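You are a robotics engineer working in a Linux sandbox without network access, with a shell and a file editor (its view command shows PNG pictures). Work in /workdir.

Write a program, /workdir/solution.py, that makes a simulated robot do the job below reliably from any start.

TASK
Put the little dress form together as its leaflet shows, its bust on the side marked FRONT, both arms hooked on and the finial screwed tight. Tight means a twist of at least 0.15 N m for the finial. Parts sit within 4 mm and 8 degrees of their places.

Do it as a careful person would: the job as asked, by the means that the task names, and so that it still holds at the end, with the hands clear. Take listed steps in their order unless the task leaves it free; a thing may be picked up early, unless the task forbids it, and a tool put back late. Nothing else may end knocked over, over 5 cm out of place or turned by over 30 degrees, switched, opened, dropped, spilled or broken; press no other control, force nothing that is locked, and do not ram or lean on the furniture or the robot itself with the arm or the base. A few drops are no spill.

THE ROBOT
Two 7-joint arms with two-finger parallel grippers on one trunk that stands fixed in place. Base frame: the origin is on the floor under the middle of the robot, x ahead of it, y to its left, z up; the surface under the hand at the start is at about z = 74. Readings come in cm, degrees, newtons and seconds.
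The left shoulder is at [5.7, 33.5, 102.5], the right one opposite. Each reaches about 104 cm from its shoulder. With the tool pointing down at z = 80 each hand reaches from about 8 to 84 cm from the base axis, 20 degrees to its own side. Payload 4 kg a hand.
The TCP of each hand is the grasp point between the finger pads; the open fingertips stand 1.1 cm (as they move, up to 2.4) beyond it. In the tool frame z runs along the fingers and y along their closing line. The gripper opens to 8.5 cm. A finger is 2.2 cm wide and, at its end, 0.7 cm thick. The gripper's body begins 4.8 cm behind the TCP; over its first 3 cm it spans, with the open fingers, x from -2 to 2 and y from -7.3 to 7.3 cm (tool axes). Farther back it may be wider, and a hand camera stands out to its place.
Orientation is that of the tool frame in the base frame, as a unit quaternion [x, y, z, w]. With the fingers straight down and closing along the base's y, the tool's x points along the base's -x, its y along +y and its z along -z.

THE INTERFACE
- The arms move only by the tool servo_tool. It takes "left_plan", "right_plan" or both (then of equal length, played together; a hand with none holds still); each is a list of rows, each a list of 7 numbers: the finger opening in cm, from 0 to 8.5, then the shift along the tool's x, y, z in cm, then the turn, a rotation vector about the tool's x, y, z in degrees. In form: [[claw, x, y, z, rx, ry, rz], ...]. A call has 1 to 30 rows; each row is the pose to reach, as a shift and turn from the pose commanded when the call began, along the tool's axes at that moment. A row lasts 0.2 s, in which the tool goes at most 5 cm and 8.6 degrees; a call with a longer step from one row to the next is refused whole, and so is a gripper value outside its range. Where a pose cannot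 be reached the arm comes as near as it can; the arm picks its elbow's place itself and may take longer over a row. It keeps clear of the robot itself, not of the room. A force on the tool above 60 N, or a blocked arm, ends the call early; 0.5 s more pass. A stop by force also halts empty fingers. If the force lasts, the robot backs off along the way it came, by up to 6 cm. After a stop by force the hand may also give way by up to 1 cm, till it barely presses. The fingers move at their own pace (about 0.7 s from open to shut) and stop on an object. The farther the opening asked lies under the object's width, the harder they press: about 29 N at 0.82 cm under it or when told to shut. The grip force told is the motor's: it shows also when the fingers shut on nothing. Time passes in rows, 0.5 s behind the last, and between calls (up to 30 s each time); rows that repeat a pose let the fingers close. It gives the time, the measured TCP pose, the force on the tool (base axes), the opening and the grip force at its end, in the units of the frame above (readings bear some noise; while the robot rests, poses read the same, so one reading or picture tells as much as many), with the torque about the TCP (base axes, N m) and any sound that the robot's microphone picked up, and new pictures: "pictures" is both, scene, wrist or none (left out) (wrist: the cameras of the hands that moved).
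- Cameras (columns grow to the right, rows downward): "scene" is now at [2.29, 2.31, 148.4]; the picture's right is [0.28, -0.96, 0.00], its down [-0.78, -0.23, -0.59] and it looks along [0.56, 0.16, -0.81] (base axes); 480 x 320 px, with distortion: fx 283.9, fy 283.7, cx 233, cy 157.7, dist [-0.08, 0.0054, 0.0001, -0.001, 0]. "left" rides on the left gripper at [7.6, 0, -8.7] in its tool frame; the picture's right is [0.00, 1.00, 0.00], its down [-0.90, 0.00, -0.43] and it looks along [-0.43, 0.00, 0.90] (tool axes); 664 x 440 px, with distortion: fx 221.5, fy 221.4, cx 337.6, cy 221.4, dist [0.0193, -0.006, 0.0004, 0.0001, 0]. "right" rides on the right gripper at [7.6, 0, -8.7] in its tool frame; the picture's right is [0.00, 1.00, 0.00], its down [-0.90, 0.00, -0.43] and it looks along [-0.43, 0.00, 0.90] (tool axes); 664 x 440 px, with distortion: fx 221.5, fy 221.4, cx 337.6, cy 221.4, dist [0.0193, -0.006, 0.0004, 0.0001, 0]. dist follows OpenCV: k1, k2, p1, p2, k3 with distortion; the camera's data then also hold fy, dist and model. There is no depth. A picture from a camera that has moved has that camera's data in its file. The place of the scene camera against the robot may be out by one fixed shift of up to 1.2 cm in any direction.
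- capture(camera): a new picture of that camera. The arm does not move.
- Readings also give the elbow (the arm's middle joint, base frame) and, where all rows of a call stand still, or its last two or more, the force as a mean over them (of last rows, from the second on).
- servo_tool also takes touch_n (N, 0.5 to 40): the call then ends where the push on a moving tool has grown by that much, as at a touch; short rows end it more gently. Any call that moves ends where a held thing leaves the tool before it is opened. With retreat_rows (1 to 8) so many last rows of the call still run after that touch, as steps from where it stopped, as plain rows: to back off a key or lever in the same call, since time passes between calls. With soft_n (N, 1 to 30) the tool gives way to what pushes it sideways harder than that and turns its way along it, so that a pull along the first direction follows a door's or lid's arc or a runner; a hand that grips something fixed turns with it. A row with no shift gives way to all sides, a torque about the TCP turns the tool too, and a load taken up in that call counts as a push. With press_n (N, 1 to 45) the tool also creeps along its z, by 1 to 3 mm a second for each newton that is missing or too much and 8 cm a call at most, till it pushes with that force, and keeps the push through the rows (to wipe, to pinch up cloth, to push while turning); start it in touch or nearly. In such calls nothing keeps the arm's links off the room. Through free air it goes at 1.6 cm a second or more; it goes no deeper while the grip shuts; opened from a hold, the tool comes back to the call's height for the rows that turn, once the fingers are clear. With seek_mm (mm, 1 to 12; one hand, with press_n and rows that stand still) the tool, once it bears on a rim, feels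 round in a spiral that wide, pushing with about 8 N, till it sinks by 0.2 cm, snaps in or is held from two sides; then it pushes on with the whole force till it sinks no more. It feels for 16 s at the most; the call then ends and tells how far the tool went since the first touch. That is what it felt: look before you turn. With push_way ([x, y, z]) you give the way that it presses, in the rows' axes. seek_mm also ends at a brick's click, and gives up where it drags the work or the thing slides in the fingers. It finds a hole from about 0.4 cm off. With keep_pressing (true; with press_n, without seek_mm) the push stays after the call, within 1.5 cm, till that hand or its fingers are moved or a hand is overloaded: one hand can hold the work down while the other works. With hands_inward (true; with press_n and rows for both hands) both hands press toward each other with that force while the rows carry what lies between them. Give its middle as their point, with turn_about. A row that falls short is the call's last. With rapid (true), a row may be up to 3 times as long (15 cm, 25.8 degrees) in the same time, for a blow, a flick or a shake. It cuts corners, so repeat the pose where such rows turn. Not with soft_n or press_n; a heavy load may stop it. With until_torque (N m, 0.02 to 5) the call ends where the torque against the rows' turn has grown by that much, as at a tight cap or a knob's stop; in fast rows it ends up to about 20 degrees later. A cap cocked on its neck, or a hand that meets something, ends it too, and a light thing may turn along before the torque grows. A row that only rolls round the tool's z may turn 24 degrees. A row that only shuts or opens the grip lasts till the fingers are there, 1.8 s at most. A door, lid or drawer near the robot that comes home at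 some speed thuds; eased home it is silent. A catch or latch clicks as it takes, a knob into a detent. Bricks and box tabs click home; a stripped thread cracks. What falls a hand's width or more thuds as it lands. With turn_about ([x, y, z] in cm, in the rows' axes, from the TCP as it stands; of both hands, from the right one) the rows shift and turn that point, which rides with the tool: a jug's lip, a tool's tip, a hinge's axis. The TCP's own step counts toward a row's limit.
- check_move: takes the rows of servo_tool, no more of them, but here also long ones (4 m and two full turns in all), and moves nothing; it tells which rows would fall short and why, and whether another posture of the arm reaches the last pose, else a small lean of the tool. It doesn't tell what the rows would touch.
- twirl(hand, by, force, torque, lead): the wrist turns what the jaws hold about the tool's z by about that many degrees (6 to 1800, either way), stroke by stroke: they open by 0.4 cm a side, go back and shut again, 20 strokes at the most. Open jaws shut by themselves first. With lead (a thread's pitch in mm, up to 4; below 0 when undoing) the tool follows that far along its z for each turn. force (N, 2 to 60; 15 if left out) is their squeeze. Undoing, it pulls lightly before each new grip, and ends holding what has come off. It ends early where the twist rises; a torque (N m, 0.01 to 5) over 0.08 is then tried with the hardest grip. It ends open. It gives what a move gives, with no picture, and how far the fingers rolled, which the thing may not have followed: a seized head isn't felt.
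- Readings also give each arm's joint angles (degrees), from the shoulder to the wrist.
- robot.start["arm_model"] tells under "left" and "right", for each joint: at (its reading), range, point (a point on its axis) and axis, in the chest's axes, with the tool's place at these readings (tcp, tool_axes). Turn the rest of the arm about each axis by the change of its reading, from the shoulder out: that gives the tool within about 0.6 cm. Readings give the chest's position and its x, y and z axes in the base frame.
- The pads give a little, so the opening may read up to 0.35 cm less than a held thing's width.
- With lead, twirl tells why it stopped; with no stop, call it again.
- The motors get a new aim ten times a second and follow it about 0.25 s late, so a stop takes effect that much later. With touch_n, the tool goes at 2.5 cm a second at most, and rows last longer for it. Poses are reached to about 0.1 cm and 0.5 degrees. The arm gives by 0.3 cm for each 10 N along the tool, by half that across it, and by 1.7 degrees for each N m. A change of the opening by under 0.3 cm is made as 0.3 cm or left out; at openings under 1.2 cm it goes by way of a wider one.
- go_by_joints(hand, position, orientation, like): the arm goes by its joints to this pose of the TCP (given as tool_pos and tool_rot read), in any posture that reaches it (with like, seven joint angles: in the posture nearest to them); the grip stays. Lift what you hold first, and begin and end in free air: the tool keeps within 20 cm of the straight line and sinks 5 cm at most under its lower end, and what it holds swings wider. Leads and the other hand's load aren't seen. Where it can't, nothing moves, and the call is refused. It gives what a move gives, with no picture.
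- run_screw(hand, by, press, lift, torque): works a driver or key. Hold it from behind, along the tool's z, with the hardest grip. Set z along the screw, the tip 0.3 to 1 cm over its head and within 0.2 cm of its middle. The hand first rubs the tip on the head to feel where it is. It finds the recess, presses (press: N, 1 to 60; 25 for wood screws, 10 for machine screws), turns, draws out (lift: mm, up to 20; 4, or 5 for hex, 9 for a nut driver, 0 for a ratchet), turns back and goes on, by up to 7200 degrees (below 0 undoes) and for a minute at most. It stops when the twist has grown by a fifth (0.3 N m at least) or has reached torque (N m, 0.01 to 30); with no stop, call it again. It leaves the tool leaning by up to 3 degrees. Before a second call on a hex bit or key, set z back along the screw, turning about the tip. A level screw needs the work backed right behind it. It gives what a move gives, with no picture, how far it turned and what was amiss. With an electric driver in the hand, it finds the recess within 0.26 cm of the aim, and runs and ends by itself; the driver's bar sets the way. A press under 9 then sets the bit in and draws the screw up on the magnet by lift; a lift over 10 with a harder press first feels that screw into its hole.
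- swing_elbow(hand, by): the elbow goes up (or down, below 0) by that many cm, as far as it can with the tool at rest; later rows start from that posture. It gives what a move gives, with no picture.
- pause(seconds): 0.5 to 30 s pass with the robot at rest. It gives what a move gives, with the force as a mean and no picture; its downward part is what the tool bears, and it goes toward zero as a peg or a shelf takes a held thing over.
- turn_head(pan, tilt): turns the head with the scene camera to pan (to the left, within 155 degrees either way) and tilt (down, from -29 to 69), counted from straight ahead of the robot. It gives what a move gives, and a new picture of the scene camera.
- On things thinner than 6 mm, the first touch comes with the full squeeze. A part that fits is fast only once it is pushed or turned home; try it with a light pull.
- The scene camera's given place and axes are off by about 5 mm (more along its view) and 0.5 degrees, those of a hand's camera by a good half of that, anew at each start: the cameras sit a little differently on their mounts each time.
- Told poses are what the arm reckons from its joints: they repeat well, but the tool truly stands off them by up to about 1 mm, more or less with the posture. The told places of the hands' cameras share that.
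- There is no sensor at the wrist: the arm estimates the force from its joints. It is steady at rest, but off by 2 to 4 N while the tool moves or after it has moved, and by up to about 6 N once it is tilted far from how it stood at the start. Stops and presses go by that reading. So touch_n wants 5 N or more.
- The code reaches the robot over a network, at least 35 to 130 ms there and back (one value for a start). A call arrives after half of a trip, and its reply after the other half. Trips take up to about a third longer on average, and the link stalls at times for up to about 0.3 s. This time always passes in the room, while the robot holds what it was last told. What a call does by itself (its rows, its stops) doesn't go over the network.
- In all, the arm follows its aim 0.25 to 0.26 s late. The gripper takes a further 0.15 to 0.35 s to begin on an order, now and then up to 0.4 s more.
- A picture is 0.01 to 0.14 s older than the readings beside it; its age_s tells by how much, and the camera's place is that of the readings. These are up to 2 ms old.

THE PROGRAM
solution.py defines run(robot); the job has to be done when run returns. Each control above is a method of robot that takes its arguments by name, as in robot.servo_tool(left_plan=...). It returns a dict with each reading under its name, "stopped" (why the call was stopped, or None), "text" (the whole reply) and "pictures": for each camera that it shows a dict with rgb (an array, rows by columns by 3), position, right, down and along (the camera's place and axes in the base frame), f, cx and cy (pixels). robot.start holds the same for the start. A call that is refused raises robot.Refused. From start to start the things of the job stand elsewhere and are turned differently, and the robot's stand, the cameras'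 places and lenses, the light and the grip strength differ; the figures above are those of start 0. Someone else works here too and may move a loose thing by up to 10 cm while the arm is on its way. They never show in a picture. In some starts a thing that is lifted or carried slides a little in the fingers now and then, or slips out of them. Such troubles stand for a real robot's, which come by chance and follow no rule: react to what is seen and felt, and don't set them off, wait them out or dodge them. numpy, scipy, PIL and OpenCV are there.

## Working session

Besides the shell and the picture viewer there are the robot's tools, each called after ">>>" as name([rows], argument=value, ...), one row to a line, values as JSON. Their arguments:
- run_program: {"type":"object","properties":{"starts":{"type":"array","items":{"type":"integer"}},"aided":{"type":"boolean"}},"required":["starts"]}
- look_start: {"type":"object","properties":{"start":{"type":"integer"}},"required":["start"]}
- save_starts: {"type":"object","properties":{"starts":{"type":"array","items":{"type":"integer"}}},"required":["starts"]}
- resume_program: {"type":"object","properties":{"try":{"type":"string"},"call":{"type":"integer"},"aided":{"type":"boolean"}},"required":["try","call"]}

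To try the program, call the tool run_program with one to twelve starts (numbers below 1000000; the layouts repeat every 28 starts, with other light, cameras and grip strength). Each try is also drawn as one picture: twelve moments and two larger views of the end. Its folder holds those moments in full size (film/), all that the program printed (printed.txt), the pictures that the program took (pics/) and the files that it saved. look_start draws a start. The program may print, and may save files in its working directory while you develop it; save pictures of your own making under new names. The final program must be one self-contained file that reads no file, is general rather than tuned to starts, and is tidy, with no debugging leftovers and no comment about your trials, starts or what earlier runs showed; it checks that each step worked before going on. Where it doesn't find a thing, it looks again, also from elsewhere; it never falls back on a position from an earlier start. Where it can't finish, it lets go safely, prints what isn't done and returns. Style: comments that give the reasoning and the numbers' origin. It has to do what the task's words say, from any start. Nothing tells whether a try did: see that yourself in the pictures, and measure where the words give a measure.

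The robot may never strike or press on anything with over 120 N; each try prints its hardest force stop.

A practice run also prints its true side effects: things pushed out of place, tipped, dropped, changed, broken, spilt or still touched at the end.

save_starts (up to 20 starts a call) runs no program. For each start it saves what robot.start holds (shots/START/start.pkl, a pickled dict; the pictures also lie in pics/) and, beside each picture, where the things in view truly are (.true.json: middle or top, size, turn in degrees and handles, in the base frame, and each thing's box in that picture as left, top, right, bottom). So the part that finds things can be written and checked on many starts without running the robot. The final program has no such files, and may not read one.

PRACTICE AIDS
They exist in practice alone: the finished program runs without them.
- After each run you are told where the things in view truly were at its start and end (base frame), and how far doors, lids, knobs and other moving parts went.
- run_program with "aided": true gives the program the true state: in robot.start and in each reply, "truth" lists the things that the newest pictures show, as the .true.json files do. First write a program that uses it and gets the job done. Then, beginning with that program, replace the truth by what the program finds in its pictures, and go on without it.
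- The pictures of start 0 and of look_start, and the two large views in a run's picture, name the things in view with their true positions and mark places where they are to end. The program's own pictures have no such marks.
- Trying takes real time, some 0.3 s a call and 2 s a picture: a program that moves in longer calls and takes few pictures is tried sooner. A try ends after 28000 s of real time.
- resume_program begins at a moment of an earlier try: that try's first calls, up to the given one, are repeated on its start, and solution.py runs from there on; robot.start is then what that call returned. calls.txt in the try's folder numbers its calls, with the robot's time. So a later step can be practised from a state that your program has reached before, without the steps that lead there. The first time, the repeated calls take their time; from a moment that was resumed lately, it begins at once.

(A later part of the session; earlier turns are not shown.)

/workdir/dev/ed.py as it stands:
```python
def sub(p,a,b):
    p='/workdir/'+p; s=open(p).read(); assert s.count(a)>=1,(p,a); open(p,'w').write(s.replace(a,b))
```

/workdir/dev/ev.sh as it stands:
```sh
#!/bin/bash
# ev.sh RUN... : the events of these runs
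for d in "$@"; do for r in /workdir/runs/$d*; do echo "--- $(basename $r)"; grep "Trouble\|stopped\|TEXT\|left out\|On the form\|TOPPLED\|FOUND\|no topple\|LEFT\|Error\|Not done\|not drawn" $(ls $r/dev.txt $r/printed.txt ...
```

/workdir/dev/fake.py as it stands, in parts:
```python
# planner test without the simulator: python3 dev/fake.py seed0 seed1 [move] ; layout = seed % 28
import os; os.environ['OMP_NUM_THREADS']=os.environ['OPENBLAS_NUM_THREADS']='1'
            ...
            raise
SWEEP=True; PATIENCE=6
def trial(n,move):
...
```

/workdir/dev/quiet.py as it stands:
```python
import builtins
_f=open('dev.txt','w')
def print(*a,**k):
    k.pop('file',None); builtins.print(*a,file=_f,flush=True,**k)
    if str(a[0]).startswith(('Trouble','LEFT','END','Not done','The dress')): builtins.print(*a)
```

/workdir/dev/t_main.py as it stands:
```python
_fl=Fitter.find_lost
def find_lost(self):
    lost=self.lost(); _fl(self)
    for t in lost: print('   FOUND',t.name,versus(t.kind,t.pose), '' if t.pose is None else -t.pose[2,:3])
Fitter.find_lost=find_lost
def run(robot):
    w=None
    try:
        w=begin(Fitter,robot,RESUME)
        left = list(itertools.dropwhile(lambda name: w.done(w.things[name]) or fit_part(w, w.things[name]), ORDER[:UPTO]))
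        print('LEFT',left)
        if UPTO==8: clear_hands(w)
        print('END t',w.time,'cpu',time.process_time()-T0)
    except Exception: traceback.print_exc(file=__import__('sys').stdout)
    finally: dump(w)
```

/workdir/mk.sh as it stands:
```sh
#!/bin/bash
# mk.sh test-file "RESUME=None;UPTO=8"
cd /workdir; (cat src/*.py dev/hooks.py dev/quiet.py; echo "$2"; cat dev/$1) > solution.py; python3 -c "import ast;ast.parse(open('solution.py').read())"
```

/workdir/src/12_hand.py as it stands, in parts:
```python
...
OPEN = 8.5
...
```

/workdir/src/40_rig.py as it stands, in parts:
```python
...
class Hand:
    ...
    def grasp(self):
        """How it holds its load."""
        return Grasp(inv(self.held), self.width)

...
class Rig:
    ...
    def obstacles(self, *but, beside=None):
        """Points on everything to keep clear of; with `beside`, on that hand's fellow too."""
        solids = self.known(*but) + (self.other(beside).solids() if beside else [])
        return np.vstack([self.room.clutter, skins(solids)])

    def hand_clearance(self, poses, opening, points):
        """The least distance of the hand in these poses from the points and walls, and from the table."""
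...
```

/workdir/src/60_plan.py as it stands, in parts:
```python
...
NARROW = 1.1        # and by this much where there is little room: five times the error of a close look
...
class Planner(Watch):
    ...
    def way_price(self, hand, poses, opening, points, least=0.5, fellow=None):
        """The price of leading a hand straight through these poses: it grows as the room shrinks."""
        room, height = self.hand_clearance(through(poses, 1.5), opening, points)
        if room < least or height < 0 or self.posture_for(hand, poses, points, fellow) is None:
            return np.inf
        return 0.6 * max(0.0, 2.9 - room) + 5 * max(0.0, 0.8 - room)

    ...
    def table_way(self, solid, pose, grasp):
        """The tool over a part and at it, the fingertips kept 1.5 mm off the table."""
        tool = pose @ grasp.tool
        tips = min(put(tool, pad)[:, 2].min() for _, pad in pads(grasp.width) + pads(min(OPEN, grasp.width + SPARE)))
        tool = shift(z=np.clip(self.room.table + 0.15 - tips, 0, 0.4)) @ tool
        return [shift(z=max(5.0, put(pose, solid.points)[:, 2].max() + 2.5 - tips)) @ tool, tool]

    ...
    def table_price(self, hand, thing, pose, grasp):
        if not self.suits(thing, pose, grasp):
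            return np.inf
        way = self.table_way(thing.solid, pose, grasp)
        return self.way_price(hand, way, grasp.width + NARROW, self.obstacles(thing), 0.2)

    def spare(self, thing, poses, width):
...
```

```bash
cd /workdir && python3 - <<'E'
exec(open('dev/ed.py').read())
sub('src/60_plan.py','''        way = self.table_way(thing.solid, pose, grasp)
        return self.way_price(hand, way, grasp.width + NARROW, self.obstacles(thing), 0.2)
''','''        way, points = self.table_way(thing.solid, pose, grasp), self.obstacles(thing)
        if self.hand_clearance(way[:1], OPEN, points)[0] < 0.5:     # over the part the hand is wide open, to look
            return np.inf
        return self.way_price(hand, way, grasp.width + NARROW, points, 0.2)
''')
sub('dev/fake.py','PATIENCE=6','PATIENCE=9')
E
(timeout 575 python3 dev/fake.py "[20,23,10]+list(range(28,40))" 0.2 > /tmp/a.txt 2>&1 &  timeout 575 python3 dev/fake.py "range(40,56)" 0.2 > /tmp/b.txt 2>&1; wait); cat /tmp/a.txt /tmp/b.txt | sed 's/Trouble: (moved [^)]*)\.//g'
```

```text
20 ok  cpu 29 t 1260 put 1 ho 2    
23 ok  cpu 21 t 1036 put 1 ho 2 
10 ok  cpu 23 t 998 put 1 ho 2 
28 ok  cpu 34 t 1166 put 2 ho 2  
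29 ok  cpu 40 t 1071 put 0 ho 2  
30 ok  cpu 50 t 1262 put 2 ho 2  
31 ok  cpu 38 t 1183 put 1 ho 2   
32 ok  cpu 40 t 965 put 2 ho 2
33 ok  cpu 23 t 831 put 0 ho 2
34 ok  cpu 20 t 841 put 0 ho 2
35 ok  cpu 31 t 1138 put 0 ho 2  Trouble: the right arm finds no clear way. 
36 ok  cpu 28 t 967 put 2 ho 2
37 ok  cpu 30 t 1366 put 2 ho 2   
38 ok  cpu 20 t 951 put 1 ho 2 
39 ok  cpu 23 t 1139 put 1 ho 2  
40 ok  cpu 33 t 1330 put 2 ho 2    
41 ok  cpu 22 t 1038 put 1 ho 2 
42 ok  cpu 31 t 1129 put 1 ho 2  
43 ok  cpu 26 t 996 put 1 ho 2 
44 ok  cpu 51 t 1113 put 2 ho 2 
45 ok  cpu 31 t 920 put 1 ho 2
46 ok  cpu 49 t 1409 put 1 ho 2     
47 ok  cpu 39 t 975 put 1 ho 2 
48 ok  cpu 23 t 921 put 2 ho 2
49 ok  cpu 28 t 1048 put 1 ho 2  
50 ok  cpu 25 t 1011 put 1 ho 2 
51 ok  cpu 18 t 926 put 1 ho 2
52 ok  cpu 27 t 1232 put 0 ho 2    
53 ok  cpu 18 t 1009 put 0 ho 2 
54 ok  cpu 21 t 1152 put 1 ho 2  
55 ok  cpu 30 t 1119 put 2 ho 2 
```

```bash
cd /workdir && ./mk.sh t_main.py "RESUME=None;UPTO=8"
```

```text
(no output)
```

>>> run_program(starts=[46,43,53,54,55,44,49,28,29,30,31,32], aided=true)

```text
start 46: the program ran to its end; ended at 1420 s after 610 calls; force stops 0; side effects: none; picture: runs/029_start46/film.png
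truly, at the start (base frame, cm): square pole middle [74.5, 24.7, 75.3], turned 65.0 degrees; hip section middle [77.0, 1.3, 76.3], turned -95.0 degrees; waist section middle [49.7, 11.2, 75.3], turned 101.0 degrees; bust section middle [72.6, -19.9, 78.0], turned 81.0 degrees; padded arm middle [50.6, -14.8, 74.7], turned -104.0 degrees; padded arm middle [58.7, -22.6, 74.7], turned -110.0 degrees; neck cap middle [68.1, 5.5, 74.5], turned 161.0 degrees; finial middle [65.6, -28.8, 75.4], turned 83.0 degrees; dress form foot middle [63.5, -5.0, 75.3], turned -90.0 degrees; pole holder middle [69.5, 20.0, 75.1], turned -90.0 degrees; broken gear middle [59.5, -45.5, 74.6], turned -90.0 degrees; dress form leaflet middle [91.9, -6.8, 87.3], turned -90.0 degrees
truly, at the end (base frame, cm): square pole middle [63.5, -5.0, 86.4], turned 87.0 degrees; hip section middle [63.5, -5.0, 83.3], turned 88.0 degrees; waist section middle [63.5, -5.0, 86.9], turned 87.0 degrees; bust section middle [63.3, -5.0, 92.2], turned -93.0 degrees; padded arm middle [63.3, -9.6, 89.5], turned -93.0 degrees; padded arm middle [63.8, -0.4, 89.5], turned 87.0 degrees; neck cap middle [63.6, -5.1, 96.7], turned -167.0 degrees; finial middle [63.5, -5.0, 98.6], turned 68.0 degrees; broken gear middle [59.5, -45.5, 74.6], turned -90.0 degrees
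Trouble: the pole has shifted in the fingers.
Trouble: the fingers shut to 0.0 cm at the bust.
LEFT []
END t 1420.0 cpu 255.968343195

start 43: the program ran to its end; ended at 1240 s after 560 calls; force stops 0; side effects: none; picture: runs/029_start43/film.png
truly, at the start (base frame, cm): square pole middle [52.6, 9.3, 75.3], turned -33.0 degrees; hip section middle [76.4, -18.4, 76.3], turned 148.0 degrees; waist section middle [48.3, -13.0, 75.3], turned -110.0 degrees; bust section middle [70.2, 2.5, 78.0], turned 59.0 degrees; padded arm middle [49.7, -21.7, 74.7], turned -98.0 degrees; padded arm middle [62.9, -32.2, 74.7], turned -116.0 degrees; neck cap middle [57.6, 8.8, 74.5], turned 7.0 degrees; finial middle [71.4, -31.3, 75.4], turned -174.0 degrees; pole holder middle [69.5, 15.0, 75.1], turned -90.0 degrees; dress form foot middle [63.5, -10.0, 75.3], turned -90.0 degrees; broken gear middle [59.5, -50.5, 74.6], turned -90.0 degrees
truly, at the end (base frame, cm): square pole middle [63.5, -10.0, 86.4], turned -3.0 degrees; hip section middle [63.5, -10.1, 83.3], turned 87.0 degrees; waist section middle [63.5, -10.1, 86.9], turned -93.0 degrees; bust section middle [63.3, -10.0, 92.2], turned -94.0 degrees; padded arm middle [63.8, -5.4, 89.5], turned 86.0 degrees; padded arm middle [63.3, -14.6, 89.5], turned -94.0 degrees; neck cap middle [63.6, -10.0, 96.7], turned 79.0 degrees; finial middle [63.5, -10.0, 98.6], turned -180.0 degrees; broken gear middle [59.5, -50.5, 74.6], turned -90.0 degrees
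Trouble: the cap is no longer where it lay.
LEFT []
END t 1240.4 cpu 178.459679438

start 53: the program ran to its end; ended at 1146 s after 525 calls; force stops 0; side effects: none; picture: runs/029_start53/film.png
truly, at the start (base frame, cm): square pole middle [60.7, 12.6, 75.3], turned -156.0 degrees; hip section middle [47.4, -5.1, 76.3], turned 37.0 degrees; waist section middle [76.9, -0.4, 75.3], turned -105.0 degrees; bust section middle [70.3, -17.9, 78.0], turned 9.0 degrees; padded arm middle [58.6, -18.1, 74.7], turned -70.0 degrees; padded arm middle [53.7, -27.2, 74.7], turned -117.0 degrees; neck cap middle [73.2, 11.6, 74.5], turned -103.0 degrees; finial middle [67.5, -31.1, 75.4], turned 145.0 degrees; dress form foot middle [63.5, -5.0, 75.3], turned -90.0 degrees; pole holder middle [69.5, 20.0, 75.1], turned -90.0 degrees; broken gear middle [59.5, -45.5, 74.6], turned -90.0 degrees
truly, at the end (base frame, cm): square pole middle [63.5, -5.0, 86.4], turned -3.0 degrees; hip section middle [63.5, -5.0, 83.3], turned -93.0 degrees; waist section middle [63.5, -5.0, 86.9], turned -93.0 degrees; bust section middle [63.3, -5.0, 92.2], turned -93.0 degrees; padded arm middle [63.7, -0.3, 89.5], turned 87.0 degrees; padded arm middle [63.3, -9.6, 89.5], turned -93.0 degrees; neck cap middle [63.5, -5.0, 96.7], turned -93.0 degrees; finial middle [63.5, -5.0, 98.6], turned 134.0 degrees; broken gear middle [59.5, -45.5, 74.6], turned -90.0 degrees
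Trouble: the finial is no longer where it lay.
LEFT []
END t 1145.7 cpu 175.97286809699997

start 54: the program ran to its end; ended at 1406 s after 651 calls; force stops 0; side effects: none; picture: runs/029_start54/film.png
truly, at the start (base frame, cm): square pole middle [68.2, 2.2, 75.3], turned -136.0 degrees; hip section middle [47.8, 1.6, 76.3], turned -158.0 degrees; waist section middle [73.6, 6.1, 75.3], turned -84.0 degrees; bust section middle [70.7, -45.3, 78.0], turned -42.0 degrees; padded arm middle [46.6, -14.4, 74.7], turned -95.0 degrees; padded arm middle [58.1, -25.0, 74.7], turned -114.0 degrees; neck cap middle [54.0, 14.5, 74.5], turned -163.0 degrees; finial middle [73.4, -33.3, 75.4], turned 159.0 degrees; dress form foot middle [63.5, -10.0, 75.3], turned -90.0 degrees; pole holder middle [69.5, 15.0, 75.1], turned -90.0 degrees; broken gear middle [59.5, -50.5, 74.6], turned -90.0 degrees; dress form leaflet middle [91.9, -16.7, 87.3], turned -89.0 degrees
truly, at the end (base frame, cm): square pole middle [51.5, -20.6, 76.3], turned -64.0 degrees; hip section middle [53.0, -17.9, 76.7], turned 152.0 degrees; waist section middle [43.9, 0.1, 75.3], turned 150.0 degrees; bust section middle [70.7, -45.3, 78.0], turned -42.0 degrees; padded arm middle [46.0, -13.8, 74.8], turned -101.0 degrees; padded arm middle [57.9, -24.8, 74.7], turned -101.0 degrees; neck cap middle [54.0, 14.5, 74.5], turned -163.0 degrees; finial middle [73.4, -33.3, 75.4], turned 159.0 degrees; broken gear middle [59.5, -50.5, 74.6], turned -90.0 degrees
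Trouble: the waist sticks 1.8 cm over its place.
Trouble: the waist sticks 1.8 cm over its place.
Trouble: the waist sticks 1.9 cm over its place.
Trouble: the waist sticks 2.0 cm over its place.
Trouble: the waist sticks 1.9 cm over its place.
Trouble: the waist sticks 2.0 cm over its place.
Trouble: the waist has slipped out of the right hand.
Trouble: the arm 2 is no longer where it lay.
Trouble: the waist sticks 1.9 cm over its place.
Trouble: the waist sticks 2.0 cm over its place.
Trouble: the waist sticks 2.0 cm over its place.
Trouble: the waist does not come into line with the form.
LEFT ['waist', 'bust', 'arm 1', 'arm 2', 'cap', 'finial']
END t 1406.1 cpu 236.539192017

start 55: the program ran to its end; ended at 1138 s after 515 calls; force stops 0; side effects: none; picture: runs/029_start55/film.png
truly, at the start (base frame, cm): square pole middle [74.7, 25.5, 75.3], turned -115.0 degrees; hip section middle [54.8, -12.9, 76.3], turned -178.0 degrees; waist section middle [61.4, 6.8, 75.3], turned -159.0 degrees; bust section middle [77.3, -23.1, 78.0], turned 52.0 degrees; padded arm middle [62.6, -21.9, 74.7], turned -86.0 degrees; padded arm middle [55.9, -30.1, 74.7], turned -113.0 degrees; neck cap middle [69.3, 4.1, 74.5], turned -21.0 degrees; finial middle [69.0, -39.9, 75.4], turned -142.0 degrees; pole holder middle [74.5, 15.0, 75.1], turned -90.0 degrees; dress form foot middle [68.5, -10.0, 75.3], turned -90.0 degrees
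truly, at the end (base frame, cm): square pole middle [68.5, -10.0, 86.4], turned 87.0 degrees; hip section middle [68.5, -10.0, 83.3], turned 87.0 degrees; waist section middle [68.5, -10.0, 86.9], turned -93.0 degrees; bust section middle [68.3, -10.0, 92.2], turned -93.0 degrees; padded arm middle [68.3, -14.6, 89.5], turned -93.0 degrees; padded arm middle [68.7, -5.4, 89.5], turned 87.0 degrees; neck cap middle [68.6, -9.9, 96.7], turned -8.0 degrees; finial middle [68.5, -10.0, 98.6], turned -155.0 degrees; broken gear middle [64.5, -50.5, 74.6], turned -90.0 degrees
Trouble: the hip has shifted in the fingers.
LEFT []
END t 1138.1 cpu 156.234033901

start 44: the program ran to its end; ended at 1231 s after 515 calls; force stops 0; side effects: none; picture: runs/029_start44/film.png
truly, at the start (base frame, cm): square pole middle [71.1, 9.3, 75.3], turned -77.0 degrees; hip section middle [52.2, 3.7, 76.3], turned 148.0 degrees; waist section middle [64.2, 24.7, 75.3], turned -125.0 degrees; bust section middle [79.4, -18.7, 78.0], turned 66.0 degrees; padded arm middle [52.2, -4.8, 74.7], turned -84.0 degrees; padded arm middle [55.7, -21.7, 74.7], turned -97.0 degrees; neck cap middle [56.6, 13.3, 74.5], turned 175.0 degrees; finial middle [63.0, -30.3, 75.4], turned -161.0 degrees; pole holder middle [74.5, 25.0, 75.1], turned -90.0 degrees; dress form foot middle [68.5, 0.0, 75.3], turned -90.0 degrees
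truly, at the end (base frame, cm): square pole middle [68.5, 0.1, 86.4], turned -3.0 degrees; hip section middle [68.5, 0.1, 83.3], turned -94.0 degrees; waist section middle [68.5, 0.1, 86.9], turned -94.0 degrees; bust section middle [68.3, 0.1, 92.2], turned -94.0 degrees; padded arm middle [68.2, -4.6, 89.5], turned -94.0 degrees; padded arm middle [68.8, 4.7, 89.5], turned 86.0 degrees; neck cap middle [68.6, 0.0, 96.7], turned 99.0 degrees; finial middle [68.5, 0.1, 98.6], turned -177.0 degrees; broken gear middle [64.5, -40.5, 74.6], turned -90.0 degrees
LEFT []
END t 1231.2 cpu 148.94342700500002

start 49: the program ran to its end; ended at 1045 s after 471 calls; force stops 0; side effects: none; picture: runs/029_start49/film.png
truly, at the start (base frame, cm): square pole middle [65.2, 26.5, 75.3], turned -112.0 degrees; hip section middle [76.7, -24.2, 76.3], turned -121.0 degrees; waist section middle [52.8, -1.4, 75.3], turned -131.0 degrees; bust section middle [78.8, -37.8, 78.0], turned -10.0 degrees; padded arm middle [52.2, -16.8, 74.7], turned -64.0 degrees; padded arm middle [58.2, -31.8, 74.7], turned -91.0 degrees; neck cap middle [76.9, 3.4, 74.5], turned -4.0 degrees; finial middle [60.7, -40.9, 75.4], turned 62.0 degrees; dress form foot middle [68.5, -10.0, 75.3], turned -90.0 degrees; pole holder middle [74.5, 15.0, 75.1], turned -90.0 degrees; broken gear middle [64.5, -50.5, 74.6], turned -90.0 degrees
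truly, at the end (base frame, cm): square pole middle [68.5, -10.0, 86.4], turned 87.0 degrees; hip section middle [68.6, -10.0, 83.3], turned -93.0 degrees; waist section middle [68.5, -10.0, 86.9], turned -93.0 degrees; bust section middle [68.3, -10.0, 92.2], turned -93.0 degrees; padded arm middle [68.8, -5.4, 89.5], turned 87.0 degrees; padded arm middle [68.3, -14.6, 89.5], turned -93.0 degrees; neck cap middle [68.6, -10.1, 96.7], turned -6.0 degrees; finial middle [68.5, -10.0, 98.6], turned 47.0 degrees; broken gear middle [64.5, -50.5, 74.6], turned -90.0 degrees
LEFT []
END t 1045.3 cpu 140.192699443

start 28: the program ran to its end; ended at 1116 s after 491 calls; force stops 0; side effects: none; picture: runs/029_start28/film.png
truly, at the start (base frame, cm): square pole middle [48.0, 4.9, 75.3], turned -44.0 degrees; hip section middle [43.8, 30.6, 76.3], turned -64.0 degrees; waist section middle [67.2, 13.1, 75.3], turned 179.0 degrees; bust section middle [74.8, 2.1, 78.0], turned 100.0 degrees; padded arm middle [52.3, -12.3, 74.7], turned -65.0 degrees; padded arm middle [63.2, -24.4, 74.7], turned -85.0 degrees; neck cap middle [74.0, 17.1, 74.5], turned -73.0 degrees; finial middle [75.1, -25.7, 75.4], turned -146.0 degrees; pole holder middle [69.5, 25.0, 75.1], turned -90.0 degrees; dress form foot middle [63.5, 0.0, 75.3], turned -90.0 degrees; broken gear middle [59.5, -40.5, 74.6], turned -90.0 degrees
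truly, at the end (base frame, cm): square pole middle [63.5, 0.0, 86.4], turned -3.0 degrees; hip section middle [63.5, 0.0, 83.3], turned -94.0 degrees; waist section middle [63.5, -0.1, 86.9], turned 87.0 degrees; bust section middle [63.3, 0.0, 92.2], turned -93.0 degrees; padded arm middle [63.3, -4.7, 89.5], turned -93.0 degrees; padded arm middle [63.8, 4.6, 89.5], turned 87.0 degrees; neck cap middle [63.5, -0.1, 96.7], turned -47.0 degrees; finial middle [63.5, 0.0, 98.6], turned -152.0 degrees; broken gear middle [59.5, -40.5, 74.6], turned -90.0 degrees; crank middle [66.5, -54.2, 81.7], turned -90.0 degrees; pole holder middle [69.5, 25.0, 75.1], turned -90.0 degrees
LEFT []
END t 1115.6 cpu 151.999292454

start 29: the program ran to its end; ended at 1339 s after 579 calls; force stops 0; side effects: none; picture: runs/029_start29/film.png
truly, at the start (base frame, cm): square pole middle [63.4, 26.2, 75.3], turned 158.0 degrees; hip section middle [40.7, 13.4, 76.3], turned -117.0 degrees; waist section middle [52.1, 15.9, 75.3], turned -20.0 degrees; bust section middle [72.5, -14.0, 78.0], turned 97.0 degrees; padded arm middle [50.2, -10.5, 74.7], turned -93.0 degrees; padded arm middle [45.0, -16.7, 74.7], turned -89.0 degrees; neck cap middle [52.0, 7.3, 74.5], turned 171.0 degrees; finial middle [66.6, -26.6, 75.4], turned -173.0 degrees; pole holder middle [67.4, 24.2, 75.1], turned -122.0 degrees; dress form foot middle [63.5, 0.0, 75.3], turned -90.0 degrees; broken gear middle [59.5, -40.5, 74.6], turned -90.0 degrees
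truly, at the end (base frame, cm): hip section middle [63.5, 0.0, 83.3], turned 87.0 degrees; waist section middle [63.5, 0.0, 86.9], turned 86.0 degrees; bust section middle [63.3, 0.0, 92.2], turned -93.0 degrees; padded arm middle [63.8, 4.6, 89.5], turned 87.0 degrees; padded arm middle [63.2, -4.7, 89.5], turned -93.0 degrees; neck cap middle [63.5, -0.1, 96.7], turned -165.0 degrees; finial middle [63.5, 0.0, 98.6], turned -174.0 degrees; broken gear middle [59.5, -40.5, 74.6], turned -90.0 degrees; crank middle [66.5, -54.2, 81.7], turned -90.0 degrees; pole holder middle [67.4, 24.2, 75.1], turned -122.0 degrees
Trouble: the left arm finds no way to a place to wait.
Trouble: the bust has slipped out of the right hand.
LEFT []
END t 1338.7 cpu 239.751380828

start 30: the program ran to its end; ended at 1167 s after 536 calls; force stops 0; side effects: none; picture: runs/029_start30/film.png
truly, at the start (base frame, cm): square pole middle [71.7, 5.7, 75.3], turned -112.0 degrees; hip section middle [57.5, 8.8, 76.3], turned 75.0 degrees; waist section middle [68.0, 26.2, 75.3], turned -54.0 degrees; bust section middle [77.5, -28.0, 78.0], turned 118.0 degrees; padded arm middle [58.8, -22.5, 74.7], turned -90.0 degrees; padded arm middle [65.0, -31.7, 74.7], turned -102.0 degrees; neck cap middle [59.1, -4.4, 74.5], turned 158.0 degrees; finial middle [63.8, -37.5, 75.4], turned -81.0 degrees; dress form foot middle [68.5, -10.0, 75.3], turned -90.0 degrees; pole holder middle [74.5, 15.0, 75.1], turned -90.0 degrees; broken gear middle [64.5, -50.5, 74.6], turned -90.0 degrees
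truly, at the end (base frame, cm): square pole middle [68.5, -10.0, 86.4], turned -3.0 degrees; hip section middle [68.5, -10.0, 83.3], turned 87.0 degrees; waist section middle [68.5, -10.0, 86.9], turned 87.0 degrees; bust section middle [68.3, -10.0, 92.2], turned -93.0 degrees; padded arm middle [68.8, -5.4, 89.5], turned 87.0 degrees; padded arm middle [68.3, -14.6, 89.5], turned -93.0 degrees; neck cap middle [68.6, -10.0, 96.7], turned -174.0 degrees; finial middle [68.5, -10.0, 98.6], turned -96.0 degrees; broken gear middle [64.5, -50.5, 74.6], turned -90.0 degrees
LEFT []
END t 1167.2 cpu 146.327750587

start 31: the program ran to its end; ended at 1064 s after 465 calls; force stops 0; side effects: none; picture: runs/029_start31/film.png
truly, at the start (base frame, cm): square pole middle [60.6, 28.5, 75.3], turned 1.0 degrees; hip section middle [74.1, 10.8, 76.3], turned -92.0 degrees; waist section middle [48.9, 14.6, 75.3], turned 175.0 degrees; bust section middle [75.9, -28.1, 78.0], turned -66.0 degrees; padded arm middle [52.6, -9.0, 74.7], turned -87.0 degrees; padded arm middle [55.6, -18.4, 74.7], turned -89.0 degrees; neck cap middle [72.8, -7.0, 74.5], turned 91.0 degrees; finial middle [71.9, -14.6, 75.4], turned -154.0 degrees; pole holder middle [69.5, 30.0, 75.1], turned -90.0 degrees; broken gear middle [59.5, -35.5, 74.6], turned -90.0 degrees; dress form foot middle [63.5, 5.0, 75.3], turned -90.0 degrees; crank middle [66.5, -49.2, 81.7], turned -90.0 degrees; drive gear middle [66.5, -50.5, 78.3], turned -90.0 degrees
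truly, at the end (base frame, cm): square pole middle [63.5, 5.0, 86.4], turned 87.0 degrees; hip section middle [63.5, 5.0, 83.3], turned -93.0 degrees; waist section middle [63.6, 5.0, 86.9], turned -93.0 degrees; bust section middle [63.3, 5.0, 92.2], turned -93.0 degrees; padded arm middle [63.3, 0.3, 89.5], turned -93.0 degrees; padded arm middle [63.8, 9.6, 89.5], turned 87.0 degrees; neck cap middle [63.6, 4.9, 96.7], turned 73.0 degrees; finial middle [63.5, 5.0, 98.6], turned -152.0 degrees; broken gear middle [59.5, -35.5, 74.6], turned -90.0 degrees; crank middle [66.5, -49.2, 81.7], turned -90.0 degrees; pole holder middle [69.5, 30.0, 75.1], turned -90.0 degrees; drive gear middle [66.5, -50.5, 78.3], turned -90.0 degrees; winding cone middle [66.5, -59.3, 84.4], turned -90.0 degrees; thumb nut middle [66.5, -55.3, 78.7], turned -90.0 degrees; bridge plate middle [66.5, -54.1, 77.6], turned -90.0 degrees
LEFT []
END t 1064.2 cpu 136.609111705

start 32: the program ran to its end; ended at 1175 s after 524 calls; force stops 0; side effects: none; picture: runs/029_start32/film.png
truly, at the start (base frame, cm): square pole middle [57.3, 16.8, 75.3], turned 80.0 degrees; hip section middle [81.1, 9.3, 76.3], turned -46.0 degrees; waist section middle [57.8, 4.1, 75.3], turned -81.0 degrees; bust section middle [60.5, -34.9, 78.0], turned -153.0 degrees; padded arm middle [54.7, -15.5, 74.7], turned -112.0 degrees; padded arm middle [68.0, -18.8, 74.7], turned -59.0 degrees; neck cap middle [56.9, -6.3, 74.5], turned 17.0 degrees; finial middle [78.1, -25.1, 75.4], turned -45.0 degrees; pole holder middle [74.5, 20.0, 75.1], turned -90.0 degrees; dress form foot middle [68.5, -5.0, 75.3], turned -90.0 degrees; broken gear middle [64.5, -45.5, 74.6], turned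 -90.0 degrees
truly, at the end (base frame, cm): square pole middle [68.5, -4.9, 86.4], turned -8.0 degrees; hip section middle [68.6, -4.9, 83.3], turned -98.0 degrees; waist section middle [68.5, -4.9, 86.9], turned -97.0 degrees; bust section middle [68.3, -4.8, 92.2], turned -98.0 degrees; padded arm middle [67.9, -9.4, 89.5], turned -98.0 degrees; padded arm middle [69.2, -0.3, 89.5], turned 82.0 degrees; neck cap middle [68.6, -4.9, 96.7], turned 22.0 degrees; finial middle [68.5, -4.9, 98.6], turned -63.0 degrees; broken gear middle [64.5, -45.5, 74.6], turned -90.0 degrees
Trouble: the waist is no longer where it lay.
LEFT []
END t 1174.5 cpu 153.347962053
```

```bash
cd /workdir; N=12 dev/ev.sh 029_start; grep -n -A75 "pick hip" runs/029_start54/dev.txt | cut -c1-230 | head -130
```

```text
--- 029_start28
LEFT []
--- 029_start29
Trouble: the left arm finds no way to a place to wait.
  [166] go_by_joints stopped: stopped (right hand): the held thing left the tool; the commanded pose is now the measured one {'left': array([0.6, 0.8, 2.3]), 'right'
  [166] TEXT heard: thud
Trouble: the bust has slipped out of the right hand.
   FOUND bust [ 56.16 -16.71  76.28] tilt 108.1 yaw 14.9 | err [ 0.06 -0.01  0.08] true yaw -75.0 tilt 108 [0.95 0.   0.31]
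LEFT []
--- 029_start30
LEFT []
--- 029_start31
LEFT []
--- 029_start32
Trouble: the waist is no longer where it lay.
   FOUND waist [62.14  6.67 75.31] tilt 0.0 yaw 10.3 | err [-0.06 -0.03  0.01] true yaw -79.0 tilt 0 [-0. -0. -1.]
LEFT []
--- 029_start43
Trouble: the cap is no longer where it lay.
   FOUND cap [61.42  3.4  74.5 ] tilt 0.0 yaw 0.0 | err [0.02 0.1  0.  ] true yaw 9.0 tilt 0 [ 0. -0. -1.]
LEFT []
--- 029_start44
LEFT []
--- 029_start46
Trouble: the pole has shifted in the fingers.
Trouble: the fingers shut to 0.0 cm at the bust.
   FOUND bust [ 78.36 -16.13  77.98] tilt 0.0 yaw -2.8 | err [ 0.06  0.07 -0.02] true yaw 87.0 tilt 0 [-0. -0. -1.]
LEFT []
--- 029_start49
LEFT []
--- 029_start53
Trouble: the finial is no longer where it lay.
   FOUND finial [ 63.75 -35.04  75.48] tilt 0.0 yaw -0.0 | err [-0.05  0.06  0.08] true yaw 152.0 tilt 0 [-0.  0. -1.]
LEFT []
--- 029_start54
      2 Trouble: the waist sticks 1.8 cm over its place.
Trouble: the waist sticks 1.9 cm over its place.
Trouble: the waist sticks 2.0 cm over its place.
Trouble: the waist sticks 1.9 cm over its place.
Trouble: the waist sticks 2.0 cm over its place.
  [366] go_by_joints stopped: stopped (right hand): the held thing left the tool; the commanded pose is now the measured one {'left': array([-0.6, -0.4, -2.9]), 'rig
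  [366] TEXT heard: thud
Trouble: the waist has slipped out of the right hand.
   FOUND waist [ 49.03 -21.08  76.12] tilt 89.8 yaw 44.8 | err [-0.07 -0.08 -0.08] true yaw 35.0 tilt 90 [ 1.    0.02 -0.  ]
Trouble: the arm 2 is no longer where it lay.
   FOUND arm 2 [ 57.91 -24.78  74.73] tilt 88.1 yaw -116.6 | err [0.01 0.02 0.03] true yaw -101.0 tilt 88 [ 0.99 -0.12 -0.03]
Trouble: the waist sticks 1.9 cm over its place.
--- 029_start55
Trouble: the hip has shifted in the fingers.
LEFT []
71:[81 t=182 cpu=97] pick hip left G(w5.3 c0.0 True)
72-[82 t=183 cpu=97] go_to left <[47.   1.3 83.2] head 22 tilt 44 cam down>
73-  [87|v26] recheck hip: sup 0.71/165 ch [ 0.08  0.06 -0.   -0.    0.   -0.02] [47.82  1.61 76.29] tilt 0.0 yaw 111.8 | err [ 0.02  0.01 -0.01] true yaw -158.0 tilt 0
74-  [93|v27] in hand hip: sup 0.60/164 ch [ 0.   -0.04 -0.04 -0.02  0.06  0.12] [47.8   1.62 82.86] tilt 0.1 yaw 112.4 | err [0.1  0.02 0.06] true yaw -158.0 tilt 0
75-== state 93: hip
76-[93 t=207 cpu=98] insert left Seat(pole 180)
77-[93 t=207 cpu=98] go_to left <[ 63.5  -9.2 103.1] head -90 tilt 44 cam down>
78-[97 t=221 cpu=99] go_to right <[50.5 -6.5 99.4] head -15 tilt 50 cam down>
79-  [102|v29] form foot: sup 0.83/471 ch [-0.01 -0.01  0.01  0.    0.02 -0.31] [63.38 -9.97 75.33] tilt 0.5 yaw -179.8 | err [-0.12  0.03  0.03] true yaw -90.0 tilt 0
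80-  [102|v29] in hand hip: sup 0.59/228 ch [-0.2   0.03  0.05 -0.58  0.58 -0.06] [ 63.48  -9.78 102.79] tilt 1.1 yaw 0.2 | err [-0.02  0.12 -0.01] true yaw 90.0 tilt 0
81-  [102|v29] host pole: sup 0.74/279 ch [ 0.02  0.06  0.01 -0.03  0.01 -0.03] [ 63.43 -10.06  86.4 ] tilt 0.3 yaw 180.0 | err [-0.07 -0.06 -0.  ] true yaw 0.0 tilt 0
82-  [102|v29] load hip: sup 0.66/226 ch [-0.02  0.05 -0.    0.07  0.05 -0.04] [ 63.49  -9.96 102.74] tilt 0.3 yaw 0.2 | err [-0.01 -0.06 -0.06] true yaw 90.0 tilt 0
83-  [102] miss hip: [-0.01 -0.14 -1.74] [1.74 0.24]
84-  [105|v31] form foot: sup 0.82/488 ch [-0.02 -0.    0.    0.01  0.01  0.23] [63.4  -9.96 75.33] tilt 0.5 yaw -179.6 | err [-0.1   0.04  0.03] true yaw -90.0 tilt 0
85-  [105|v31] in hand hip: sup 0.60/234 ch [-0.    0.03  0.02 -0.49 -0.35  0.05] [ 63.53 -10.14 101.04] tilt 0.6 yaw 0.2 | err [ 0.03 -0.14 -0.06] true yaw 90.0 tilt 0
86-  [105|v31] host pole: sup 0.73/280 ch [ 0.01  0.04  0.    0.02  0.03 -0.21] [ 63.43 -10.09  86.4 ] tilt 0.2 yaw -180.0 | err [-0.07 -0.09  0.  ] true yaw 0.0 tilt 0
87-  [105|v31] load hip: sup 0.65/234 ch [-0.    0.03  0.01 -0.41 -0.23  0.03] [ 63.53 -10.14 101.03] tilt 0.6 yaw 0.2 | err [ 0.03 -0.14 -0.07] true yaw 90.0 tilt 0
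88-  [105] miss hip: [-0.04  0.02 -0.02] [0.05 0.43]
89-  [110] lowered hip: -0.05 [-4.4  1.1 11.9]
90-  [115|v33] form foot: sup 0.79/591 ch [-0.02  0.02 -0.03  0.01  0.    0.17] [63.41 -9.99 75.3 ] tilt 0.5 yaw -179.4 | err [-0.09  0.01  0.  ] true yaw -90.0 tilt 0
91-  [115|v33] host hip: sup 0.85/149 ch [-0.02  0.02 -0.01  0.02 -0.01  0.34] [ 63.41 -10.08  83.29] tilt 0.2 yaw 0.5 | err [-0.09 -0.08 -0.01] true yaw 90.0 tilt 0
92-[115 t=258 cpu=102] park right
93-== state 117: waist
94-[117 t=264 cpu=102] pick waist right G(w4.4 c0.0 True)
95-[118 t=265 cpu=102] go_to right <[73.6  5.6 81.6] head 96 tilt 44 cam down>
96-[118 t=265 cpu=102] park left [[ 10.88  79.46 -16.72  23.87 
97-  [127|v34] recheck waist: sup 0.79/130 ch [0.03 0.11 0.04 0.   0.   0.04] [73.61  6.23 75.31] tilt 0.0 yaw 5.8 | err [0.01 0.13 0.01] true yaw -84.0 tilt 0
98-  [133|v35] in hand waist: sup 0.72/102 ch [-0.06 -0.    0.11  0.    2.52  0.05] [73.64  6.19 80.47] tilt 2.4 yaw 5.9 | err [ 0.04  0.09 -0.03] true yaw -84.0 tilt 0
99-== state 133: waist
100-[133 t=298 cpu=103] insert right Seat(pole 180)
101-[133 t=298 cpu=103] go_to right <[ 63.4 -10.6 103. ] head 90 tilt 47 cam down>
102-[136 t=304 cpu=104] go_to left <[ 50.  -10.2  99.3] head 0 tilt 50 cam down>
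103-  [142|v37] form foot: sup 0.77/497 ch [-0.09 -0.11  0.01  0.02  0.   -0.67] [63.5  -9.88 75.31] tilt 0.5 yaw 179.9 | err [0.   0.12 0.01] true yaw -90.0 tilt 0
104-  [142|v37] in hand waist: sup 0.72/166 ch [-0.02  0.    0.12  0.23 -2.68  0.01] [ 63.44 -10.1  101.89] tilt 2.9 yaw 0.2 | err [-0.06  0.1   0.09] true yaw -90.0 tilt 3
105-  [142|v37] host pole: sup 0.71/204 ch [-0.01  0.02  0.    0.01  0.04  0.22] [ 63.53 -10.01  86.38] tilt 0.2 yaw 179.7 | err [ 0.03 -0.01 -0.02] true yaw 0.0 tilt 0
106-  [142|v37] load waist: sup 0.68/154 ch [-0.06  0.   -0.01  0.09  0.51  0.01] [ 63.44 -10.16 101.78] tilt 0.3 yaw 0.2 | err [-0.06  0.04 -0.02] true yaw -90.0 tilt 3
107-  [142] miss waist: [ 0.13  0.14 -1.8 ] [1.81 0.58]
108-  [145|v39] form foot: sup 0.75/532 ch [-0.01  0.06  0.    0.02  0.01  0.27] [63.51 -9.94 75.31] tilt 0.5 yaw -179.8 | err [0.01 0.06 0.01] true yaw -90.0 tilt 0
109-  [145|v39] in hand waist: sup 0.69/152 ch [-0.02 -0.    0.09 -0.08 -1.78  0.01] [ 63.56 -10.08 100.  ] tilt 1.5 yaw -0.3 | err [-0.04  0.02  0.  ] true yaw -91.0 tilt 3
110-  [145|v39] host pole: sup 0.69/208 ch [-0.01 -0.   -0.    0.05  0.06  0.23] [ 63.53 -10.05  86.38] tilt 0.1 yaw -179.8 | err [ 0.03 -0.05 -0.02] true yaw 0.0 tilt 0
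111-  [145|v39] load waist: sup 0.67/152 ch [-0.03 -0.    0.02 -0.16 -0.21 -0.  ] [ 63.57 -10.1   99.94] tilt 0.1 yaw -0.3 | err [-0.03 -0.   -0.06] true yaw -91.0 tilt 3
112-  [145] miss waist: [-0.02  0.05  0.05] [0.07 0.58]
113-  [147] servo_tool stopped: stopped in row 15 (right hand): the force on the tool changed by as much as was asked; the commanded pose now lies on the row's line, as far along as the tool got {'left': array([ 1.7,  2.9, -2.3]),
114-  [147] lowered waist: 5.35 [-0.8 -2.1  3.5]
115-  [151|v41] form foot: sup 0.47/525 ch [-0.01  0.05 -0.    0.01  0.01 -0.28] [63.52 -9.99 75.31] tilt 0.5 yaw 179.9 | err [0.02 0.01 0.01] true yaw -90.0 tilt 0
116-  [151|v41] in hand waist: sup 0.62/152 ch [ 0.02  0.   -0.03  0.19  0.37 -0.01] [ 63.52 -10.18 100.  ] tilt 0.8 yaw -0.0 | err [ 0.02  0.02 -0.1 ] true yaw -90.0 tilt 4
117-  [151|v41] host pole: sup 0.41/210 ch [ 0.01 -0.02 -0.    0.03  0.02 -0.03] [ 63.53 -10.08  86.38] tilt 0.1 yaw 179.9 | err [ 0.03 -0.08 -1.82] true yaw -1.0 tilt 2
118-  [151|v41] load waist: sup 0.64/151 ch [ 0.01  0.   -0.03  0.22  0.31  0.  ] [ 63.52 -10.19 100.01] tilt 0.9 yaw -0.0 | err [ 0.02  0.01 -0.09] true yaw -90.0 tilt 4
119-  [151] miss waist: [ 0.04  0.12 -0.03] [0.13 0.86]
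120-  [154|v43] form foot: sup 0.48/529 ch [-0.01 -0.01 -0.01  0.01  0.01 -0.09] [63.53 -9.98 75.3 ] tilt 0.5 yaw 179.8 | err [0.03 0.02 0.  ] true yaw -90.0 tilt 0
121-  [154|v43] in hand waist: sup 0.63/151 ch [ 0.01  0.01  0.    0.27  0.1  -0.  ] [ 63.58 -10.04  99.97] tilt 0.3 yaw 0.1 | err [-0.02 -0.04 -0.03] true yaw -90.0 tilt 3
122-  [154|v43] host pole: sup 0.44/209 ch [ 0.01 -0.02 -0.    0.04  0.02 -0.07] [ 63.54 -10.04  86.37] tilt 0.1 yaw 179.8 | err [ 0.04 -0.14 -1.83] true yaw -1.0 tilt 2
123-  [154|v43] load waist: sup 0.62/161 ch [ 0.    0.   -0.01 -0.16 -1.81 -0.01] [ 63.58 -10.03  99.94] tilt 2.0 yaw 0.1 | err [-0.02 -0.03 -0.06] true yaw -90.0 tilt 3
124-  [154] miss waist: [-0.04 -0.03  0.03] [0.06 2.09]
125-  [157|v45] form foot: sup 0.50/537 ch [-0.03 -0.   -0.    0.01  0.01 -0.04] [63.56 -9.98 75.3 ] tilt 0.4 yaw 179.8 | err [ 0.06  0.02 -0.  ] true yaw -90.0 tilt 0
126-  [157|v45] in hand waist: sup 0.67/152 ch [ 0.02 -0.    0.05  0.01  0.71  0.02] [ 63.53  -9.98 100.04] tilt 0.8 yaw -0.3 | err [-0.07  0.02  0.04] true yaw -91.0 tilt 1
127-  [157|v45] host pole: sup 0.44/206 ch [ 0.01 -0.02 -0.    0.01  0.03 -0.06] [ 63.55 -10.02  86.36] tilt 0.1 yaw 179.7 | err [ 0.05 -0.12 -1.84] true yaw -1.0 tilt 2
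128-  [157|v45] load waist: sup 0.68/152 ch [ 0.01 -0.    0.02 -0.06  1.34  0.02] [ 63.53  -9.99 100.02] tilt 1.5 yaw -0.3 | err [-0.07  0.01  0.02] true yaw -91.0 tilt 1
129-  [157] miss waist: [-0.    0.03 -0.05] [0.06 1.36]
130-  [160|v47] form foot: sup 0.48/530 ch [-0.01  0.01 -0.    0.01  0.01  0.15] [63.57 -9.99 75.29] tilt 0.4 yaw 179.9 | err [ 0.07  0.01 -0.01] true yaw -90.0 tilt 0
131-  [160|v47] in hand waist: sup 0.69/152 ch [ 0.01  0.    0.04  0.22 -0.24 -0.01] [63.55 -9.99 99.96] tilt 0.7 yaw -0.4 | err [-0.05  0.01 -0.04] true yaw -91.0 tilt 3
132-  [160|v47] host pole: sup 0.42/210 ch [ 0.01 -0.01 -0.   -0.01  0.02 -0.02] [ 63.55 -10.02  86.36] tilt 0.1 yaw 179.8 | err [ 0.05 -0.12 -1.84] true yaw -1.0 tilt 2
133-  [160|v47] load waist: sup 0.72/152 ch [-0.   -0.    0.02 -0.15  0.14  0.01] [ 63.56 -10.01  99.95] tilt 0.3 yaw -0.4 | err [-0.04 -0.01 -0.05] true yaw -91.0 tilt 3
134-  [160] miss waist: [-0.02  0.01  0.01] [0.02 0.39]
135-  [162] servo_tool stopped: stopped in row 22 (right hand): the force on the tool changed by as much as was asked; the commanded pose now lies on the row's line, as far along as the tool got {'left': array([ 0.9,  2.6, -2.6]),
136-  [162] lowered waist: 1.81 [ 1.4 -0.2  3.5]
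137-  [166|v49] form foot: sup 0.48/537 ch [ 0.   -0.03 -0.    0.01  0.01 -0.1 ] [63.57 -9.96 75.29] tilt 0.4 yaw 179.8 | err [ 0.07  0.04 -0.01] true yaw -90.0 tilt 0
138-  [166|v49] in hand waist: sup 0.70/162 ch [ 0.01 -0.    0.12 -0.2  -2.73  0.02] [63.57 -9.9  99.98] tilt 1.8 yaw -0.5 | err [-0.03 -0.    0.08] true yaw -91.0 tilt 2
139-  [166|v49] host pole: sup 0.45/208 ch [ 0.01 -0.01 -0.   -0.02  0.02 -0.01] [63.53 -9.98 86.36] tilt 0.1 yaw 179.7 | err [ 0.03 -0.08 -1.84] true yaw -1.0 tilt 2
140-  [166|v49] load waist: sup 0.66/152 ch [-0.    0.   -0.02  0.07  0.09  0.01] [63.57 -9.94 99.86] tilt 1.0 yaw -0.5 | err [-0.03 -0.04 -0.04] true yaw -91.0 tilt 2
141-  [166] miss waist: [-0.05 -0.    0.09] [0.11 0.96]
142-  [169|v51] form foot: sup 0.47/536 ch [-0.04 -0.   -0.    0.01  0.01  0.06] [63.61 -9.95 75.29] tilt 0.4 yaw 179.9 | err [ 0.11  0.05 -0.01] true yaw -90.0 tilt 0
143-  [169|v51] in hand waist: sup 0.81/163 ch [ 0.01 -0.    0.15 -0.26 -2.69  0.  ] [ 63.59  -9.9  100.05] tilt 2.7 yaw -0.5 | err [-0.01 -0.    0.05] true yaw -91.0 tilt 3
144-  [169|v51] host pole: sup 0.44/211 ch [ 0.   -0.01 -0.   -0.02  0.02 -0.  ] [63.57 -9.97 86.35] tilt 0.1 yaw 179.7 | err [ 0.07 -0.17 -1.85] true yaw -1.0 tilt 2
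145-  [169|v51] load waist: sup 0.72/150 ch [-0.03 -0.    0.01  0.01  0.23  0.  ] [63.59 -9.96 99.94] tilt 0.3 yaw -0.5 | err [-0.01 -0.06 -0.06] true yaw -91.0 tilt 3
146-  [169] miss waist: [-0.05  0.01  0.02] [0.05 0.3 ]
```

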